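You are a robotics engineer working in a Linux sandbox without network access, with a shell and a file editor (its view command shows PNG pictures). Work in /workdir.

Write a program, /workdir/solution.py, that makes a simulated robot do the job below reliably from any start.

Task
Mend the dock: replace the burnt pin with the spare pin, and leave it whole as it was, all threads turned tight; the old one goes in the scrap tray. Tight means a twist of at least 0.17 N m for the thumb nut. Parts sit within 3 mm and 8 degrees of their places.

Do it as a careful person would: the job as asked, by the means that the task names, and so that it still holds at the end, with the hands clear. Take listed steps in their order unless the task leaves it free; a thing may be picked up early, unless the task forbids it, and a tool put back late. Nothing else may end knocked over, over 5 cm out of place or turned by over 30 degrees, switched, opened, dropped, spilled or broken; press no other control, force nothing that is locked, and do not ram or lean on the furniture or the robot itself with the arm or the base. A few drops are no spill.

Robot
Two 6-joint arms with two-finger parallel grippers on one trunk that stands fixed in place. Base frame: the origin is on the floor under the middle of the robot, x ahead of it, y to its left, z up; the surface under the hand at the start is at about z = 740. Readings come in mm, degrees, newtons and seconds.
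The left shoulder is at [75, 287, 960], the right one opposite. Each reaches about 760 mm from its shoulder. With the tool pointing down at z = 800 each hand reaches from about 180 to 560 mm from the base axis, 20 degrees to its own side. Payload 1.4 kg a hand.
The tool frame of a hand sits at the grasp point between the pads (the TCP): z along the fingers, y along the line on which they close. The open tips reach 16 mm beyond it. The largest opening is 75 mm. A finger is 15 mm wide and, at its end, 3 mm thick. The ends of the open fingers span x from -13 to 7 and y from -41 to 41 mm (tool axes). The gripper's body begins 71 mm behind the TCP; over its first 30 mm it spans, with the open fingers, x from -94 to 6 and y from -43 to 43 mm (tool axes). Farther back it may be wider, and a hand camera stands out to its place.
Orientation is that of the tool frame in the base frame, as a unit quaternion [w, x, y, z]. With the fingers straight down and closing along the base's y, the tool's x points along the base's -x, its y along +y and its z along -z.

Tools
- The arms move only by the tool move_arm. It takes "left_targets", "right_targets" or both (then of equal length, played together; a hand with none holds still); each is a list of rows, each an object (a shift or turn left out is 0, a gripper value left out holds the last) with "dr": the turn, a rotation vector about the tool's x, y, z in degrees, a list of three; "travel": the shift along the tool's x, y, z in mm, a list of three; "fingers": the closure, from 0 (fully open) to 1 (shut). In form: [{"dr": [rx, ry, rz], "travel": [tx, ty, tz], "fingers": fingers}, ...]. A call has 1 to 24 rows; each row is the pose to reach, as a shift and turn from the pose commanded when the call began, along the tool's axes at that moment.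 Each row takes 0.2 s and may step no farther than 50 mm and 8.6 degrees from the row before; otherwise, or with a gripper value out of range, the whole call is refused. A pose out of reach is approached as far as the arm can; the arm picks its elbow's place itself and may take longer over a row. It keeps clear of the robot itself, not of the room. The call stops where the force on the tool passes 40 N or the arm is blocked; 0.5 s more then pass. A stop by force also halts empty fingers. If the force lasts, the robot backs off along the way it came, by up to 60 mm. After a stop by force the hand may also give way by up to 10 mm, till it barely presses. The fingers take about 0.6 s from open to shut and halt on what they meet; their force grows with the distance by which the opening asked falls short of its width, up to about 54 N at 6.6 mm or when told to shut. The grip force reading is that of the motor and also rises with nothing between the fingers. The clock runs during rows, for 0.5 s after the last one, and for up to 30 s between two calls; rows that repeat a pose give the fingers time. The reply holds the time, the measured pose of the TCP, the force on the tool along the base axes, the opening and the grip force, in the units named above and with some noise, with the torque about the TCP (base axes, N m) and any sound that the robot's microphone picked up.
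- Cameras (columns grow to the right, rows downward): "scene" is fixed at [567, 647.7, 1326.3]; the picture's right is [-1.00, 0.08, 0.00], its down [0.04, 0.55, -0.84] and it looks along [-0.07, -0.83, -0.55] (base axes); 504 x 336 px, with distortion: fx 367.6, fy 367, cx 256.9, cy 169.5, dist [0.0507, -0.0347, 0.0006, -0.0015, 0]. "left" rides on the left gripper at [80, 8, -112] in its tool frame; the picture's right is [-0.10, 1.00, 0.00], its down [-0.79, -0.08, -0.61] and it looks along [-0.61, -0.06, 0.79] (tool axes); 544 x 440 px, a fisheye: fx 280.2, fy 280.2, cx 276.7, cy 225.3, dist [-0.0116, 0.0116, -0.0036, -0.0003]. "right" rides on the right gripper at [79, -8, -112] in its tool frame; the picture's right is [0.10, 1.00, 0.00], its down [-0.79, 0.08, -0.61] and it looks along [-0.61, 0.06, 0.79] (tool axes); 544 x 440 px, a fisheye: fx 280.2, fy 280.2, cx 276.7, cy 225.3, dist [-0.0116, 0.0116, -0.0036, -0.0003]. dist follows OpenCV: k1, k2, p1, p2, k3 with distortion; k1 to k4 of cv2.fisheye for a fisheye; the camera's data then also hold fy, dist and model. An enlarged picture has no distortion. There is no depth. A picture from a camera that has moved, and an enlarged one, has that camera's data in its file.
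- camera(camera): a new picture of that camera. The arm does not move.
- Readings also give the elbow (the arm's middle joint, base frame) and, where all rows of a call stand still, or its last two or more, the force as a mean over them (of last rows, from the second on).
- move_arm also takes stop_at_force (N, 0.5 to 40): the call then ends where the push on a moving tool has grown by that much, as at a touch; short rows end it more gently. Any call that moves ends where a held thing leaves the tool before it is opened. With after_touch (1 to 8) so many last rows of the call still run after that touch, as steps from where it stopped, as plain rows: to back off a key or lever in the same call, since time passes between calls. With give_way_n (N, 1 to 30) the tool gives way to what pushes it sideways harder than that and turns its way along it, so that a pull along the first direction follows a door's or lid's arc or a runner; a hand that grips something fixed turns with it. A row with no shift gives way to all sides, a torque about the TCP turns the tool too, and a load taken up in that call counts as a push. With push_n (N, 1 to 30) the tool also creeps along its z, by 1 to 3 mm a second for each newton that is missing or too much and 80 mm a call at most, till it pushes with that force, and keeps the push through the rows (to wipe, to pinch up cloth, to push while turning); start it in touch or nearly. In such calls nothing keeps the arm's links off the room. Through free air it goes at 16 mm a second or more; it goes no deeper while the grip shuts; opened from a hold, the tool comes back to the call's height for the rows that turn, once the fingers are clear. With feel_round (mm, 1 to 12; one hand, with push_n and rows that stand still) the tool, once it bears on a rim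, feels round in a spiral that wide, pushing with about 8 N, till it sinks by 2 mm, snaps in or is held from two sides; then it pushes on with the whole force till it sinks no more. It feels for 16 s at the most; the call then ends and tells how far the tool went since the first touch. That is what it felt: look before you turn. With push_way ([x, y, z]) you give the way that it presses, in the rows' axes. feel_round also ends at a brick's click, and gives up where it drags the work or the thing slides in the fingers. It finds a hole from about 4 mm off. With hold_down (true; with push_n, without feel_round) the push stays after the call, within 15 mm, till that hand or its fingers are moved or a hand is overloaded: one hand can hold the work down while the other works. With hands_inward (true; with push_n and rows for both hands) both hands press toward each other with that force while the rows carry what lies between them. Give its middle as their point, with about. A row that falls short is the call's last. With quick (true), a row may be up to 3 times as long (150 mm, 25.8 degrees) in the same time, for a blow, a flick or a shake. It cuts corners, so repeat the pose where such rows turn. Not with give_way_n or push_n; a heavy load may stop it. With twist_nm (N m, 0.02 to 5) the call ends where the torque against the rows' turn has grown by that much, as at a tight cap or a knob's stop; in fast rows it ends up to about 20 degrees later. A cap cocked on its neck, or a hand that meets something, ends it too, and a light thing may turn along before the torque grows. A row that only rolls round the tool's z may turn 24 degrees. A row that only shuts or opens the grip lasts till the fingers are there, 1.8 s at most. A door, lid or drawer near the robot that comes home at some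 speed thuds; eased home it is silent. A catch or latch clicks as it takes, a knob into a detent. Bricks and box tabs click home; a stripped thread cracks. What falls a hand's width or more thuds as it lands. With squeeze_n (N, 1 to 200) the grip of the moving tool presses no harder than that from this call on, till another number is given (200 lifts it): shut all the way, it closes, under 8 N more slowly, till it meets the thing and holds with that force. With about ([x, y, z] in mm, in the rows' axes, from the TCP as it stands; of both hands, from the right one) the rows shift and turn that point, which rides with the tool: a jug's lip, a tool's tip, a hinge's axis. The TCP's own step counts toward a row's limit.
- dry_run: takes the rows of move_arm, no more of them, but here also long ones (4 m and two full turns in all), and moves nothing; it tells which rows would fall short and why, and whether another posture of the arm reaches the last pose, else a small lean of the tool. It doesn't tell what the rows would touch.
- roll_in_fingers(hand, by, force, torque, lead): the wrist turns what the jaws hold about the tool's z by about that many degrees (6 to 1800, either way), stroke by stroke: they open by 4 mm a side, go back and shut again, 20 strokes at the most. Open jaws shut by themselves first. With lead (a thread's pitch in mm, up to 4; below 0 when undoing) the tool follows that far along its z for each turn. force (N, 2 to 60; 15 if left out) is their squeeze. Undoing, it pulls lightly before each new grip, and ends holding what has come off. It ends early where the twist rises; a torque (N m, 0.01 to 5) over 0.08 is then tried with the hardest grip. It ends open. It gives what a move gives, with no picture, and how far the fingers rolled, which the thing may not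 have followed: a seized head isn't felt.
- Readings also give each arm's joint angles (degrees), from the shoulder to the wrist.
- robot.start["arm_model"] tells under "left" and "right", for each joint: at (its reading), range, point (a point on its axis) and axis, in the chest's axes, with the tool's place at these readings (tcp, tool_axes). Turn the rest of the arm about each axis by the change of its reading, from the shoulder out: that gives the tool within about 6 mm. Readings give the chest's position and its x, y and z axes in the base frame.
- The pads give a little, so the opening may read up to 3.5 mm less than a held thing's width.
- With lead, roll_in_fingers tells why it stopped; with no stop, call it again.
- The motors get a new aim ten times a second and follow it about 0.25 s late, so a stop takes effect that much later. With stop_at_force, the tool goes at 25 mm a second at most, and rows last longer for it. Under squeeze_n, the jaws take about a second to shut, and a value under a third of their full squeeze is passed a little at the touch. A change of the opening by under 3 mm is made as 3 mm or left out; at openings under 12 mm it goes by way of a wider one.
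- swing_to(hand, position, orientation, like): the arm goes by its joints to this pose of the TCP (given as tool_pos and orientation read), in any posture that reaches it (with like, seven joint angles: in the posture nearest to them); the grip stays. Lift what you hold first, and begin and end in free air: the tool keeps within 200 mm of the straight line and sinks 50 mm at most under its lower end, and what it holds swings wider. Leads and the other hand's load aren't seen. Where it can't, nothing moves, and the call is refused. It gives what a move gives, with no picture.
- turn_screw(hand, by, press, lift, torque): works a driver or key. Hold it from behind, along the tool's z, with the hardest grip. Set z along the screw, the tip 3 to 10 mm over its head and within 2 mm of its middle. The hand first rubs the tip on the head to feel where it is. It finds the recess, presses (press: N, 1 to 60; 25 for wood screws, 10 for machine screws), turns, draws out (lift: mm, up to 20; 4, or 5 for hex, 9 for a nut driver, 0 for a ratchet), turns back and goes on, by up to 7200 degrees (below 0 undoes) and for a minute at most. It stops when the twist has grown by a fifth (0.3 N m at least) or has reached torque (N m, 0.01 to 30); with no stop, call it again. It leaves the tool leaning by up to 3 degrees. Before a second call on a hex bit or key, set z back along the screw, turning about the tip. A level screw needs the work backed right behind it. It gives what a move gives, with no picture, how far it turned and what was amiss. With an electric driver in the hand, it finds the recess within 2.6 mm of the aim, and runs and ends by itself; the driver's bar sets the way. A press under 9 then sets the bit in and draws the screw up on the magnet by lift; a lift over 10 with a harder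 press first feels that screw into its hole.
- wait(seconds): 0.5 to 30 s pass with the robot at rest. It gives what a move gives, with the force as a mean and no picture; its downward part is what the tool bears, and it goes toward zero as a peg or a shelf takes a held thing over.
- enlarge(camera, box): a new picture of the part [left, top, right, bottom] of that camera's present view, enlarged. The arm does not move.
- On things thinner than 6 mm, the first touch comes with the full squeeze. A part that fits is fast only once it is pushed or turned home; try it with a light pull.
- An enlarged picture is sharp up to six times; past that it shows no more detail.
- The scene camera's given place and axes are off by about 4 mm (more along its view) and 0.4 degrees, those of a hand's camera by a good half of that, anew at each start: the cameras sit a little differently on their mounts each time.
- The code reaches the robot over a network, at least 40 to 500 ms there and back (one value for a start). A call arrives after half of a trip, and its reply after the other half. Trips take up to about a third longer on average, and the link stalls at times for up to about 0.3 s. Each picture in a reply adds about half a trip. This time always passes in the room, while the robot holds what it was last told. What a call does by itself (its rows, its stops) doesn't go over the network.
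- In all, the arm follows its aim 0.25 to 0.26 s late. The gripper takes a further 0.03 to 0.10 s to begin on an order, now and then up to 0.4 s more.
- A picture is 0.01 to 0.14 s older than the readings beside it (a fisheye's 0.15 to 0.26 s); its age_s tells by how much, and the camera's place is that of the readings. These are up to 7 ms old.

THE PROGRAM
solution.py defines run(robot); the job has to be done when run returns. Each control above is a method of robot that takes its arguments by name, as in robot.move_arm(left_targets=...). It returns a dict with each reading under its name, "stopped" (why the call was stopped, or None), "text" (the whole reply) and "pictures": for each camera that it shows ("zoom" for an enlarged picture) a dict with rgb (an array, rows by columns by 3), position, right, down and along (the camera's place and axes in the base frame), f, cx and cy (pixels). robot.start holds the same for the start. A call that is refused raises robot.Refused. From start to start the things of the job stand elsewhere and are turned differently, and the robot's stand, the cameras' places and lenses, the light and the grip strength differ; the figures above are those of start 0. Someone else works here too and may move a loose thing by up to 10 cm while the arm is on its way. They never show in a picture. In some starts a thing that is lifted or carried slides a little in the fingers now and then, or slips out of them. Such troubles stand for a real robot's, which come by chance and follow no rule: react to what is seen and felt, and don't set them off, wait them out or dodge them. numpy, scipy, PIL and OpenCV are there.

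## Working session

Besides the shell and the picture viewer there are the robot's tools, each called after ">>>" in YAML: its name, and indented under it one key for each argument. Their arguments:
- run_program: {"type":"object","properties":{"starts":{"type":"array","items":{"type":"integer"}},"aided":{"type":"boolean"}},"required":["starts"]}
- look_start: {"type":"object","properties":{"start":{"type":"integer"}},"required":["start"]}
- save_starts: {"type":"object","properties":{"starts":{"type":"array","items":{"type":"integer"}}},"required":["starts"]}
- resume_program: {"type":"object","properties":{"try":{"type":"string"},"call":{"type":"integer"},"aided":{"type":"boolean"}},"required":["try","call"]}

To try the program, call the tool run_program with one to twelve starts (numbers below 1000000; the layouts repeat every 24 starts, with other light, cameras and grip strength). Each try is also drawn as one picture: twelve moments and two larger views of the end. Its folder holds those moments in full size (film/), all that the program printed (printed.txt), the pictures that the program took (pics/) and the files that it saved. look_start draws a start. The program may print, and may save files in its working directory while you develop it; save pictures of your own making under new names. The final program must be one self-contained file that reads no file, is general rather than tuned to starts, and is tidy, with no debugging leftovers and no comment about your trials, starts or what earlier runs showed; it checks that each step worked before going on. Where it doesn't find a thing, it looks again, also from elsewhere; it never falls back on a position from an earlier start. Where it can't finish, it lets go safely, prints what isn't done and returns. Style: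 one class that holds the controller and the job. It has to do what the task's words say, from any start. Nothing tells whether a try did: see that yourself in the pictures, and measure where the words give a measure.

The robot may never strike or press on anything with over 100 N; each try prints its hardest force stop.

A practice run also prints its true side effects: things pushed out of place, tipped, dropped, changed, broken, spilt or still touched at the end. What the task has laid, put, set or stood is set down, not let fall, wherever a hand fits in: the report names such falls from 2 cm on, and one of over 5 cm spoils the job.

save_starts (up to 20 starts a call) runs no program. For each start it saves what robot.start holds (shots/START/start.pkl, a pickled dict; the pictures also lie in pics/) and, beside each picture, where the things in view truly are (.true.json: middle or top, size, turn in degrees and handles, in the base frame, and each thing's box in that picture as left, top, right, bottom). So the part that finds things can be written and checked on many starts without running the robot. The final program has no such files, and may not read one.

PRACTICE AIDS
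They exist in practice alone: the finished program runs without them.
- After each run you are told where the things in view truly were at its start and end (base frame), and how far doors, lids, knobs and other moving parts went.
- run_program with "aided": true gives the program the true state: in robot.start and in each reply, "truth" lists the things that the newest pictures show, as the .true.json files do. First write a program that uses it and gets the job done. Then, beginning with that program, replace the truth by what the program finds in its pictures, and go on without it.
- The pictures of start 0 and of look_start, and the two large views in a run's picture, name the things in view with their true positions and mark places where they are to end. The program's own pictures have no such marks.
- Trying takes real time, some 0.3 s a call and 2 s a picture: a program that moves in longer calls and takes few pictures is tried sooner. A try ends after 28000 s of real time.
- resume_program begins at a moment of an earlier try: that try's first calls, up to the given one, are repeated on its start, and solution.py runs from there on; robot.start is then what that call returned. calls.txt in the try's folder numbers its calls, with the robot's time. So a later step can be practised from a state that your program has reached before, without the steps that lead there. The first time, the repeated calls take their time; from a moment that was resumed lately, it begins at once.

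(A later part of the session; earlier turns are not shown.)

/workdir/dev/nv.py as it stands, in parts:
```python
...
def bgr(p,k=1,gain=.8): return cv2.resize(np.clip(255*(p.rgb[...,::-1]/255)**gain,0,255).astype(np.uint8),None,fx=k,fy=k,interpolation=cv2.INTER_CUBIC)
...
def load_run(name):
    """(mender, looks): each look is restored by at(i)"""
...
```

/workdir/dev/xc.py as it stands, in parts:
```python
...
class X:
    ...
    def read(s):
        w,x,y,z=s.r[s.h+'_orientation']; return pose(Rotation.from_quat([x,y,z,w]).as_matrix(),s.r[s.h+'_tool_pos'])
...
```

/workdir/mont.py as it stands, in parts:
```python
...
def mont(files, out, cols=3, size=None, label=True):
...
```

```bash
cd /workdir; cat dev/nv.py mont.py; ls runs/015_start8/pics | sed -n '1,200p' | tr '\n' ' ' | cut -c1-3000
```

```text
import pickle,sys,json,glob,time
for f in ('a_geo','b_arm','c_things'): exec(open(f'/workdir/src/{f}.py').read())
np.set_printoptions(precision=2,suppress=True,linewidth=170)
sys.path.insert(0,'/workdir')
from mont import mont
def looks(path):
    out=[]
    for s in pickle.load(open(path,'rb')):
        if s.get('cam')=='scene': continue
        if 'box' in s: out[-1].append(picture_of(s,out[-1][0]))
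        else: out.append([picture_of(s)])
        out[-1][-1].data=s
    return out
def read_pose(r,h):
    w,x,y,z=r[h+'_orientation']; return pose(Rotation.from_quat([x,y,z,w]).as_matrix(),r[h+'_tool_pos'])
def bgr(p,k=1,gain=.8): return cv2.resize(np.clip(255*(p.rgb[...,::-1]/255)**gain,0,255).astype(np.uint8),None,fx=k,fy=k,interpolation=cv2.INTER_CUBIC)
def classes(p):
    pal=np.array([(60,140,60),(220,220,220),(0,140,255),(70,40,40),(0,0,220),(0,230,230)],float)
    w=p.colours**2; return np.clip(np.einsum('chw,ck->hwk',w,pal)/(w.sum(0)+.1)[...,None],0,255).astype(np.uint8)
def drawfit(p,bodies,others=(),k=1):
    im=bgr(p,k)
    for i,b in enumerate(bodies):
        e=edges_of(p,*b,[*bodies[:i],*bodies[i+1:],*others])
        if not len(e.points): continue
        o,s,_=edge_offsets(e,b[1],3); at=project(p,apply(b[1],e.points))
        for a,oo,ss in zip(at,o,s):
            cv2.circle(im,tuple(np.rint((a+.5)*k-.5).astype(int)),1,(0,255,0) if ss>.3 and abs(oo)<1.3 else (0,255,255) if ss>.3 else (255,0,255),-1)
    return im
def load_run(name):
    """(mender, looks): each look is restored by at(i)"""
    g={}; src=''.join(open(f'/workdir/src/{f}.py').read() for f in ('d_job',))+open('/workdir/dev/dbg.py').read()
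    exec(src,globals()); np.set_printoptions(precision=2,suppress=True,linewidth=200)
    from PIL import Image
    d=f'/workdir/runs/{name}'; import os
    f=d+'/start.pkl'
    if not os.path.exists(f): f=sorted(glob.glob('/workdir/runs/*_'+name.split('_')[1]+'/start.pkl'))[-1]
    S=pickle.load(open(f,'rb')); m=Debug(Record(start=S,n=0)); m.t0=time.time(); m.step=0; m.shots=[]; L=pickle.load(open(d+'/looks.pkl','rb'))
    calls=[int(l.split()[0]) for l in open(d+'/calls.txt') if l.split()[-1] in ('camera','enlarge')]
    fl=sorted((f for f in glob.glob(d+'/pics/*.png') if not os.path.basename(f).startswith('000')),key=lambda f:int(os.path.basename(f).split('_')[0]))
    files=dict(zip(calls[::-1],fl[::-1]))
    def pic(n,whole=None):
        fs=[files[n]] if n in files else []
        if not fs or ('zoom' in fs[0])!=(whole is not None): return None
        j=json.load(open(fs[0][:-3]+'json')); j['rgb']=np.array(Image.open(fs[0]).convert('RGB')); return picture_of(j,whole)
    def at(n):
        l=[l for l in L if l['n']<=n][-1]; m.held=None; m.restore(l); m.reading=l['reading']; m.pictures=[pic(l['n'])]
        while (p:=pic(l['n']+len(m.pictures),m.pictures[0])) is not None: m.pictures.append(p)
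        return l
    return m,L,at
import sys, cv2, numpy as np
def mont(files, out, cols=3, size=None, label=True):
    ims=[cv2.imread(f) if isinstance(f,str) else f for f in files]
    h=max(i.shape[0] for i in ims); w=max(i.shape[1] for i in ims)
    rows=(len(ims)+cols-1)//cols
    M=np.zeros((rows*h,cols*w,3),np.uint8)
    for k,i in enumerate(ims):
        i=i.copy()
        if label and isinstance(files[k],str):
            cv2.putText(i,'/'.join(files[k].split('/')[-3::2])[-34:],(3,14),0,0.45,(0,255,255),1)
        M[k//cols*h:k//cols*h+i.shape[0],k%cols*w:k%cols*w+i.shape[1]]=i
    if size: M=cv2.resize(M,None,fx=size,fy=size,interpolation=cv2.INTER_AREA if size<1 else cv2.INTER_CUBIC)
    cv2.imwrite(out,M)
if __name__=='__main__':
    mont(sys.argv[4:],sys.argv[1],int(sys.argv[2]),float(sys.argv[3]))
000_left.json 000_left.png 000_right.json 000_right.png 000_scene.json 000_scene.png 007_right.json 007_right.png 008_zoom.json 008_zoom.png 014_left.json 014_left.png 015_zoom.json 015_zoom.png 018_left.json 018_left.png 019_zoom.json 019_zoom.png 020_zoom.json 020_zoom.png 024_left.json 024_left.png 025_zoom.json 025_zoom.png 026_zoom.json 026_zoom.png 032_right.json 032_right.png 033_zoom.json 033_zoom.png 037_right.json 037_right.png 038_zoom.json 038_zoom.png 042_right.json 042_right.png 043_zoom.json 043_zoom.png 085_right.json 085_right.png 086_zoom.json 086_zoom.png 097_right.json 097_right.png 098_zoom.json 098_zoom.png 107_right.json 107_right.png 108_zoom.json 108_zoom.png 112_right.json 112_right.png 113_zoom.json 113_zoom.png 165_right.json 165_right.png 166_zoom.json 166_zoom.png 181_right.json 181_right.png 182_zoom.json 182_zoom.png 192_right.json 192_right.png 193_zoom.json 193_zoom.png 196_right.json 196_right.png 197_zoom.json 197_zoom.png 207_right.json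 207_right.png 208_zoom.json 208_zoom.png 217_right.json 217_right.png 218_zoom.json 218_zoom.png 221_right.json 221_right.png 222_zoom.json 222_zoom.png 232_right.json 232_right.png 233_zoom.json 233_zoom.png 241_right.json 241_right.png 242_zoom.json 242_zoom.png 247_left.json 247_left.png 248_zoom.json 248_zoom.png 257_left.json 257_left.png 258_zoom.json 258_zoom.png 266_left.json 266_left.png 267_zoom.json 267_zoom.png 268_zoom.json 268_zoom.png 269_zoom.json 269_zoom.png 270_zoom.json 270_zoom.png 273_left.json 273_left.png 274_zoom.json 274_zoom.png 275_zoom.json 275_zoom.png 278_left.json 278_left.png 279_zoom.json 279_zoom.png 280_zoom.json 280_zoom.png 281_zoom.json 281_zoom.png 285_left.json 285_left.png 286_zoom.json 286_zoom.png 287_zoom.json 287_zoom.png 288_zoom.json 288_zoom.png 289_zoom.json 289_zoom.png 292_left.json 292_left.png 295_left.json 295_left.png 296_zoom.json 296_zoom.png 297_zoom.json 297_zoom.png 300_left.json 300_left.png 301_zoom.json 301_zoom.png 302_zoom.json 302_zoom.png 303_zoom.json 303_zoom.png 304_zoom.json 304_zoom.png 308_left.json 308_left.png 309_zoom.json 309_zoom.png 310_zoom.json 310_zoom.png 311_zoom.json 311_zoom.png 314_left.json 314_left.png 315_zoom.json 315_zoom.png 318_left.json 318_left.png 319_zoom.json 319_zoom.png 320_zoom.json 320_zoom.png 321_zoom.json 321_zoom.png 324_left.json 324_left.png 328_left.json 328_left.png 329_zoom.json 329_zoom.png 330_zoom.json 330_zoom.png 333_left.json 333_left.png 334_zoom.json 334_zoom.png 335_zoom.json 335_zoom.png 336_zoom.json 336_zoom.png 339_left.json 339_left.png 340_zoom.json 340_zoom.png 341_zoom.json 341_zoom.png 342_zoom.json 342_zoom.png 343_zoom.json 343_zoom.png 346_left.json 346_left.png 347_zoom.json 347_zoom.png 
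```

```bash
cd /workdir; cat src/a_geo.py
```

```text
"""Mends the charger dock: takes it apart, swaps the burnt pin for the spare and builds it up again.

Solid models of the parts are fitted to the pictures of the hand cameras. The fixed base of the dock tells
where a hand truly is, and each part is measured before it is taken, in the fingers, and once it is down.
Lengths are in mm, angles in degrees, and poses are 4 x 4 matrices or stacks of them.
"""
from functools import lru_cache
from types import SimpleNamespace as Record

import cv2
import numpy as np
from scipy.spatial import ConvexHull
from scipy.spatial.transform import Rotation

# ---------------------------------------------------------------- poses

UP = np.array([0.0, 0.0, 1.0])
DOWN = np.diag([-1.0, 1.0, -1.0])
FAR = 1e6


def size(vectors):
    return np.linalg.norm(vectors, axis=-1)


def unit(vectors):
    return vectors / (size(vectors)[..., None] + 1e-12)


def turn(vectors):
    vectors = np.array(vectors, float)
    return Rotation.from_rotvec(vectors.reshape(-1, 3), degrees=True).as_matrix().reshape(vectors.shape + (3,))


def turn_of(matrices):
    return Rotation.from_matrix(np.array(matrices).reshape(-1, 3, 3)).as_rotvec(True).reshape(matrices.shape[:-1])


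def pose(rotation=np.eye(3), position=(0, 0, 0)):
    result = np.zeros(np.broadcast_shapes(np.shape(rotation)[:-2], np.shape(position)[:-1]) + (4, 4))
    result[..., :3, :3], result[..., :3, 3], result[..., 3, 3] = rotation, position, 1.0
    return result


def frame_of(axes, position=(0, 0, 0)):
    return pose(Rotation.from_matrix(np.array(axes, float).T).as_matrix(), position)


def shift(x=0.0, y=0.0, z=0.0):
    return pose(position=np.stack(np.broadcast_arrays(x, y, z), -1))


def spin(yaw):
    return pose(turn(np.multiply.outer(yaw, UP)))


def twist(six):
    return pose(turn(np.asarray(six)[..., 3:]), np.asarray(six)[..., :3])


def twist_of(transform):
    return np.concatenate([transform[..., :3, 3], turn_of(transform[..., :3, :3])], -1)


def inv(transform):
    return np.linalg.inv(transform)


def apply(transform, points):
    return np.asarray(points, float) @ np.swapaxes(transform[..., :3, :3], -1, -2) + (
        transform[..., None, :3, 3] if transform.ndim > 2 else transform[:3, 3])


def offset(first, second):
    """The shift and turn, along the base axes, that lead from the second pose to the first."""
    rotation = first[..., :3, :3] @ np.swapaxes(second[..., :3, :3], -1, -2)
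    return np.concatenate([first[..., :3, 3] - second[..., :3, 3], turn_of(rotation)], -1)


def displaced(transform, six):
    return pose(turn(six[..., 3:]) @ transform[..., :3, :3], transform[..., :3, 3] + six[..., :3])


def carry_over(transform):
    """Maps a small motion in the axes of a frame to the same motion in the axes it is placed in."""
    rotation, (x, y, z) = transform[:3, :3], transform[:3, 3]
    lever = np.radians(np.array([[0, -z, y], [z, 0, -x], [-y, x, 0]]) @ rotation)
    return np.block([[rotation, lever], [np.zeros((3, 3)), rotation]])


def aim(heading, lean):
    """Rotation of the tool: fingers down, their tips leaning towards the heading."""
    return turn(np.multiply.outer(heading, UP)) @ turn(np.multiply.outer(lean, (0, -1, 0))) @ DOWN


def bearing(vectors):
    return np.degrees(np.arctan2(vectors[..., 1], vectors[..., 0]))


def wrap(angle):
    return (angle + 180.0) % 360.0 - 180.0


def angle_between(first, second):
    return np.degrees(np.arccos(np.clip((first * second).sum(-1), -1, 1)))


def ramp(value, zero, one):
    return np.clip((value - zero) / (one - zero), 0, 1)


def grid(*axes):
    return [part.ravel() for part in np.meshgrid(*axes, indexing="ij")]


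# ---------------------------------------------------------------- solids; a body is a shape with a pose

MAT, PALE, ORANGE, DARK, RED, BRASS, BLUE, OTHER = range(8)


def hull(corners, colour):
    """A convex solid of one colour, given by its corners."""
    corners = np.array(corners, float)
    found = ConvexHull(corners)
    planes = found.equations[np.unique(found.equations.round(4), axis=0, return_index=True)[1]]
    corners = corners[found.vertices]
    on = np.abs(corners @ planes[:, :3].T + planes[:, 3]) < 1e-2
    lines = [(corners[i], corners[j]) for i in range(len(corners)) for j in range(i) if (on[i] & on[j]).sum() >= 2]
    return Record(round=False, colour=colour, planes=planes, lines=lines, centre=corners.mean(0),
                  radius=size(corners - corners.mean(0)).max())


def block(xs, ys, zs, colour, bevel=0.0):
    corners = []
    for cuts in bevel * (1 - np.eye(3)):
        corners += zip(*grid(*[(low + cut, high - cut) for (low, high), cut in zip((xs, ys, zs), cuts)]))
    return hull(corners, colour)


def lathe(profile, colour, y=0.0):
    """A solid of revolution about an upright axis, given by its convex (radius, height) profile."""
    profile, at = np.array(profile, float), np.array([0.0, y, 0.0])
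    planes, heights = ConvexHull(profile).equations, profile[:, 1]
    return Record(round=True, colour=colour, profile=profile, at=at, planes=planes[np.abs(planes[:, 1:]).sum(1) > 1e-6],
                  sides=[(a, b) for a, b in zip(profile, np.roll(profile, -1, 0)) if a[0] + b[0] > 0],
                  centre=at + UP * (heights.min() + heights.max()) / 2,
                  radius=np.hypot(profile[:, 0].max(), np.ptp(heights) / 2))


def rod(radius, low, high, colour, y=0.0, bevel=0.0):
    top = [(radius, high - bevel), (radius - bevel, high)] if bevel else [(radius, high)]
    return lathe([(0, low), (radius, low), *top, (0, high)], colour, y)


def shape_of(*solids):
    points = np.vstack([outline(solid, solid.centre + (FAR, 0, 0), 3.0)[0] for solid in solids])
    centre = (points.min(0) + points.max(0)) / 2
    return Record(solids=solids, points=points, centre=centre, radius=size(points - centre).max())


def outline(solid, eye, step):
    """Points on the edges of a solid and on its contour as seen from the eye, with their tangents."""
    points, tangents, lines = [np.zeros((0, 3))], [np.zeros((0, 3))], [] if solid.round else solid.lines
    if solid.round:
        x, y, z = eye - solid.at
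        for (r0, z0), (r1, z1) in solid.sides:
            cosine = (r0 + (r1 - r0) / (z1 - z0) * (z - z0)) / (np.hypot(x, y) + 1e-9) if z1 != z0 else 1.0
            for sign in (-1, 1) if abs(cosine) < 1 else ():
                angle = np.arctan2(y, x) + sign * np.arccos(cosine)
                out = np.array([np.cos(angle), np.sin(angle), 0.0])
                lines.append((solid.at + out * r0 + UP * z0, solid.at + out * r1 + UP * z1))
        for radius, height in solid.profile[solid.profile[:, 0] > 0]:
            angle = np.linspace(0, 2 * np.pi, max(8, int(2 * np.pi * radius / step)), endpoint=False)
            points.append(solid.at + UP * height + radius * np.c_[np.cos(angle), np.sin(angle), 0 * angle])
            tangents.append(np.c_[-np.sin(angle), np.cos(angle), 0 * angle])
    for start, end in lines:
        count = int(size(end - start) / step + 0.3)
        points.append(start + np.outer((np.arange(count) + 0.5) / max(count, 1), end - start))
        tangents.append(np.tile(unit(end - start), (count, 1)))
    return np.vstack(points), np.vstack(tangents)


def hit_hull(solid, eye, rays):
    slope = rays @ solid.planes[:, :3].T
    reach = -(solid.planes[:, :3] @ eye + solid.planes[:, 3]) / np.where(np.abs(slope) < 1e-12, 1e-12, slope)
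    enter, leave = np.where(slope < 0, reach, -FAR).max(1), np.where(slope >= 0, reach, FAR).min(1)
    return np.where((enter < leave) & (enter > 0), enter, FAR)


def hit_lathe(solid, eye, rays):
    eye, best = eye - solid.at, np.full(len(rays), FAR)
    across, along, away = size(rays[:, :2]) ** 2, rays[:, :2] @ eye[:2], eye[:2] @ eye[:2]
    rise = np.where(np.abs(rays[:, 2]) < 1e-9, 1e-9, rays[:, 2])
    for (r0, z0), (r1, z1) in solid.sides:
        if z0 == z1:
            reach = (z0 - eye[2]) / rise
            square = away + reach * (2 * along + reach * across)
            good = (reach > 0) & (square >= min(r0, r1) ** 2) & (square <= max(r0, r1) ** 2)
            best = np.where(good & (reach < best), reach, best)
            continue
        slope = (r1 - r0) / (z1 - z0)
        base = r0 + slope * (eye[2] - z0)
        a, b = across - (slope * rise) ** 2 + 1e-12, along - base * slope * rise
        disc = b * b - a * (away - base * base)
        for sign in (-1, 1):
            reach = (-b + sign * np.sqrt(np.maximum(disc, 0))) / a
            height = eye[2] + reach * rise
            good = (disc > 0) & (reach > 0) & (height >= min(z0, z1)) & (height <= max(z0, z1))
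            best = np.where(good & (reach < best), reach, best)
    return best


def cast(bodies, rays):
    """Distance and colour of what rays from the origin meet first."""
    depth, colour = np.full(len(rays), FAR), np.full(len(rays), MAT)
    for shape, placed in bodies:
        eye, local = inv(placed)[:3, 3], rays @ placed[:3, :3]
        for solid in shape.solids:
            centre = solid.centre - eye
            near = np.flatnonzero(centre @ centre - (local @ centre) ** 2 < solid.radius ** 2 + 1e-3)
            if len(near):
                reach = (hit_lathe if solid.round else hit_hull)(solid, eye, local[near])
                closer = reach < depth[near]
                depth[near[closer]], colour[near[closer]] = reach[closer], solid.colour
    return depth, colour


def distance(shape, points, limit):
    """A lower bound of the distance from each point to a shape, up to the limit."""
    result = np.full(points.shape[:-1], float(limit))
    close = size(points - shape.centre) < shape.radius + limit
    points, best = points[close], result[close]
    for solid in shape.solids:
        near = np.flatnonzero(size(points - solid.centre) < solid.radius + limit)
        local = np.c_[size((points[near] - solid.at)[:, :2]), points[near, 2]] if solid.round else points[near]
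        best[near] = np.minimum(best[near], (local @ solid.planes[:, :-1].T + solid.planes[:, -1]).max(1))
    result[close] = best
    return result


def room(shape, poses, bodies, limit):
    """For each pose of a shape, how far it keeps from the bodies, up to the limit."""
    result = np.full(len(poses), float(limit))
    for other, placed in bodies:
        relative = inv(placed) @ poses
        near = size(apply(relative, [shape.centre])[:, 0] - other.centre) < shape.radius + other.radius + limit
        for mover, fixed, poses_in in ((shape, other, relative[near]), (other, shape, inv(relative[near]))):
            result[near] = np.minimum(result[near], distance(fixed, apply(poses_in, mover.points), limit).min(1))
    return result


# ---------------------------------------------------------------- pictures

def picture_of(data, whole=None):
    """A picture with its lens, and for each pixel how well it fits each colour; whole is what it enlarges."""
    rgb = np.asarray(data["rgb"]).astype(np.float32)
    axes = frame_of([data["right"], data["down"], data["along"]])[:3, :3]
    smooth = cv2.GaussianBlur(rgb, (0, 0), 0.7)
    logs = np.log(smooth + 8)
    warm, yellow, bright = logs[..., 0] - logs[..., 1], logs[..., 1] - logs[..., 2], smooth.mean(2)
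    mat = (warm < -0.17) & (yellow > 0.05) & (bright > 45)
    if whole:
        tint = whole.tint
    elif mat.sum() > 2000:
        tint = np.median(warm[mat]) + 0.30, np.median(yellow[mat]) - 0.14, np.median(bright[mat])
    else:
        tint = 0.0, 0.04, 100.0
    warm, yellow, bright = warm - tint[0], yellow - tint[1], bright / tint[2]
    cool, blue = ramp(warm, -0.12, -0.2), ramp(yellow, -0.15, -0.35)
    grey = (1 - cool) * ramp(warm, 0.3, 0.18)
    brown = ramp(warm, 0.1, 0.18) * ramp(warm, 0.75, 0.55) * ramp(yellow, 0.34, 0.24)
    colours = np.stack([
        cool * (1 - blue) * ramp(bright, 0.2, 0.35),
        grey * ramp(bright, 0.55, 0.8),
        ramp(warm, 0.18, 0.32) * ramp(yellow, 0.25, 0.42) * ramp(bright, 0.25, 0.4),
        np.maximum(np.maximum(grey, brown) * ramp(bright, 0.85, 0.6), ramp(bright, 0.33, 0.25) * ramp(warm, 0.45, 0.3)),
        ramp(warm, 0.35, 0.6) * ramp(yellow, 0.42, 0.28),
        ramp(yellow, 0.2, 0.4) * ramp(warm, 0.7, 0.5),
        cool * blue]).astype(np.float32)
    return Record(rgb=rgb, colours=colours, tint=tint, axes=axes, turned=whole.axes.T @ axes if whole else np.eye(3),
                  fisheye=data["dist"] if data.get("model") == "fisheye" else None, corner=np.array(rgb.shape[1::-1]),
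                  focal=np.array([data["f"], data.get("fy", data["f"])]), centre=np.array([data["cx"], data["cy"]]))


def project(picture, points):
    """Pixels of points given in the frame of the camera."""
    x, y, z = np.moveaxis(points @ picture.turned, -1, 0)
    scale = 1 / np.maximum(z, 1e-3)
    if picture.fisheye is not None:
        out = np.hypot(x, y) + 1e-9
        angle = np.minimum(np.arctan2(out, z), 1.5)
        scale = angle * np.polyval([*picture.fisheye[::-1], 1], angle ** 2) / out
    return np.stack([x * scale, y * scale], -1) * picture.focal + picture.centre


def rays_of(picture, pixels):
    """Directions of pixels of a whole, fisheye picture."""
    flat = (pixels - picture.centre) / picture.focal
    angle = size(flat)
    for _ in range(4):
        angle = size(flat) / np.polyval([*picture.fisheye[::-1], 1], angle ** 2)
    return np.c_[unit(flat) * np.sin(angle)[:, None], np.cos(angle)]


def inside(picture, pixels, margin):
    good = ((pixels >= margin) & (pixels <= picture.corner - 1 - margin)).all(-1)
    return good if picture.fisheye is None else good & (size(pixels - picture.centre) < 1.07 * picture.focal[0] - margin)


def likeness(picture, colour, pixels, beside=None):
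    """How well pixels fit a colour. Next to another colour, whatever differs from that may pass for the mat."""
    column, row = np.moveaxis(np.clip(np.rint(pixels), 0, picture.corner - 1).astype(int), -1, 0)
    value = picture.colours[colour, row, column]
    if beside is None:
        return value
    return np.maximum(value, (colour == MAT) * 0.7 * (1 - picture.colours[beside, row, column]))


# ---------------------------------------------------------------- fitting shapes to pictures

def edges_of(picture, shape, placed, others):
    """The borders between two colours that a body should show in a picture, as points of its shape."""
    eye, focal = inv(placed)[:3, 3], picture.focal[0]
    found = [outline(solid, eye, min(5 * size(solid.centre - eye) / focal, solid.radius / 4))
             for solid in shape.solids if solid.colour != OTHER]
    points, tangents = (np.vstack(part) for part in zip(*found))
    keep = inside(picture, project(picture, apply(placed, points)), 6)
    points, tangents, seen = points[keep], tangents[keep], apply(placed, points[keep])
    across = unit(np.cross(seen, tangents @ placed[:3, :3].T)) * size(seen)[:, None] / focal
    rays = unit(np.concatenate([seen + across * pixels for pixels in (-3.0, -0.05, 0.05, 3.0)]))
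    depth, colour = (part.reshape(4, -1) for part in cast([(shape, placed), *others], rays))
    keep = ((np.abs(depth[1:3].min(0) - size(seen)) < 1.0 + 0.002 * size(seen)) & (colour[1] != colour[2])
            & (colour[0] == colour[1]) & (colour[2] == colour[3]) & (colour != OTHER).all(0))
    return Record(picture=picture, points=points[keep], across=across[keep] @ placed[:3, :3],
                  before=colour[1, keep], after=colour[2, keep])


def edge_score(edges, poses, gap):
    """For each pose, the share of the edges that have their two colours on their two sides."""
    total = 1.0
    for side, colour, beside in ((-gap, edges.before, edges.after), (gap, edges.after, edges.before)):
        pixels = project(edges.picture, apply(poses, edges.points + side * edges.across))
        total = total * likeness(edges.picture, colour, pixels, beside)
    return total.sum(1) / (len(edges.points) + 3)


def edge_offsets(edges, placed, reach):
    """How far across each edge the picture shows it (pixels), how sure that is, and how it moves with the pose."""
    picture = edges.picture
    at = project(picture, apply(placed, edges.points))
    normal = unit(project(picture, apply(placed, edges.points + edges.across)) - at)
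    slopes = ((project(picture, apply(placed @ twist(0.01 * np.eye(6)), edges.points)) - at) * normal).sum(2).T * 100
    steps = np.arange(-reach - 4, reach + 4.1, 0.5)
    line, along = at[:, None] + normal[:, None] * steps[:, None], normal[:, None, ::-1] * (1, -1)
    before = likeness(picture, edges.before[:, None], line, edges.after[:, None])
    after = likeness(picture, edges.after[:, None], line, edges.before[:, None])
    rgb = sum(cv2.remap(picture.rgb, (line + along * k).astype(np.float32), None, cv2.INTER_LINEAR,
                        borderMode=cv2.BORDER_REPLICATE) for k in (-1.2, 0, 1.2)) / 3
    match = (before[:, 2:-14] + before[:, 4:-12]) * (after[:, 12:-4] + after[:, 14:-2]) / 4
    change = unit(rgb[:, 12:-4] - rgb[:, 4:-12])
    steep = ((rgb[:, 9:-7] - rgb[:, 7:-9]) * change).sum(2)
    merit = match * np.sqrt(np.maximum(steep, 0)) * np.exp(-0.5 * (steps[8:-8] / (reach + 1)) ** 2)
    rows, best = np.arange(len(at)), merit.argmax(1)
    rise = np.diff((rgb[rows[:, None], best[:, None] + np.arange(3, 13)] * change[rows, best, None]).sum(2), axis=1)
    rise = np.maximum(rise - 0.3 * rise.max(1, keepdims=True), 0) + 1e-6
    found = steps[best + 8] + (rise * (np.arange(9) - 4.5)).sum(1) / rise.sum(1) * 0.5
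    sure = ramp(match[rows, best], 0.15, 0.6) * ramp(steep[rows, best], 1.5, 6.0)
    return found, sure * inside(picture, at + normal * found[:, None], 4), slopes


def spread(*deviations):
    return np.diag(np.square(np.array(deviations, float)))


def level_spread(placed, across, height, tilt, yaw):
    """A covariance that is given along the base axes, in the axes of a pose."""
    into = np.kron(np.eye(2), placed[:3, :3].T)
    return into @ spread(across, across, height, tilt, tilt, yaw) @ into.T


def align(picture, bodies, covariance, others, tries=300):
    """Moves bodies as one to where their edges best meet the picture; gives the score and the first one's pose."""
    first, random = bodies[0][1], np.random.default_rng(0)
    parts = [(edges_of(picture, *body, [*bodies[:i], *bodies[i + 1:], *others]), inv(first) @ body[1])
             for i, body in enumerate(bodies)]
    weights = np.array([len(edges.points) + 1e-6 for edges, _ in parts])
    pixels = max(1.0, 0.5 * picture.focal[0] / size(first[:3, 3]))
    for scale, gap in ((1.3, 6), (0.5, 4), (0.2, 3), (0.08, 1.7)):
        moves = random.multivariate_normal(np.zeros(6), covariance * scale ** 2, tries)
        moves[0] = 0
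        poses = first @ twist(moves)
        scores = weights @ [edge_score(edges, poses @ local, gap * pixels) for edges, local in parts] / weights.sum()
        first = poses[scores.argmax()]
    return scores.max(), first


def fit(pictures, shape, guess, covariance, others, start, riders=(), reaches=(9, 5, 3, 2)):
    """Refines the pose of a shape in the camera's frame; riders are bodies that sit on it with a little play."""
    shapes = [shape] + [rider for rider, _ in riders]
    guesses = [guess] + [local for _, local in riders]
    poses = [start] + guesses[1:]
    prior = np.diag(np.tile([0.7, 0.7, 0.15, 0.15, 0.15, 0.5], len(shapes)) ** -2.0)
    prior[:6, :6] = inv(covariance)
    for reach in reaches:
        bodies = list(zip(shapes, [poses[0]] + [poses[0] @ local for local in poses[1:]]))
        parts = [(np.zeros(0), np.zeros(0), np.zeros((0, len(prior))))]
        for i, body in enumerate(bodies):
            for picture in pictures:
                edges = edges_of(picture, *body, [*bodies[:i], *bodies[i + 1:], *others])
                if len(edges.points):
                    found, sure, own = edge_offsets(edges, body[1], reach)
                    slopes = np.zeros((len(own), len(prior)))
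                    slopes[:, :6] = own @ carry_over(inv(body[1]) @ poses[0])
                    slopes[:, 6 * i:6 * i + 6] = own
                    parts.append((found, sure, slopes))
        found, sure, slopes = (np.concatenate(part) for part in zip(*parts))
        away, step = twist_of(inv(np.array(guesses)) @ poses).ravel(), np.zeros(len(prior))
        for width in np.geomspace(reach + 1.0, max(0.7, reach / 5), 6):
            weighted = slopes.T * sure / (1 + ((found - slopes @ step) / width) ** 2) ** 2
            information = prior + weighted @ slopes
            step = np.linalg.solve(information, weighted @ found - prior @ away)
        poses = list(poses @ twist(step.reshape(-1, 6)))
    count = int(((np.abs(found - slopes @ step) < 1.3) & (sure > 0.3)).sum())
    return Record(pose=poses[0], riders=poses[1:], count=count, expected=len(found), share=count / (len(found) + 3),
                  covariance=inv(information)[:6, :6])


def match(pictures, shape, guess, covariance, others, riders=()):
    """Finds a shape near a guess, first in the whole picture and then also in its enlargements."""
    start = align(pictures[0], [(shape, guess)] + [(rider, guess @ local) for rider, local in riders], covariance, others)[1]
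    found = fit(pictures[:1], shape, guess, covariance, others, start, riders, (6, 3, 2))
    return fit(pictures, shape, guess, covariance, others, found.pose, riders) if pictures[1:] else found
```

```bash
cd /workdir/dev; cat > n6.py <<'EOF'
exec(open('nv.py').read())
def classes(p):
    pal=np.array([(60,140,60),(220,220,220),(0,140,255),(70,40,40),(0,0,220),(0,230,230),(255,80,0)],float)
    w=p.colours**2; return np.clip(np.einsum('chw,ck->hwk',w,pal)/(w.sum(0)+.1)[...,None],0,255).astype(np.uint8)
ims=[]
for name,ns in (('015_start8',(216,224,231)),('015_start0',(214,))):
    m,L,at=load_run(name)
    for n in ns:
        at(n); p=m.pictures[1] if m.pictures[1:] else m.pictures[0]
        ims+= [cv2.resize(x,(400,400)) for x in (bgr(m.pictures[0]),bgr(p),classes(p))]
mont(ims,'/tmp/a.png',3)
EOF
python3 n6.py
```

```text
(no output)
```

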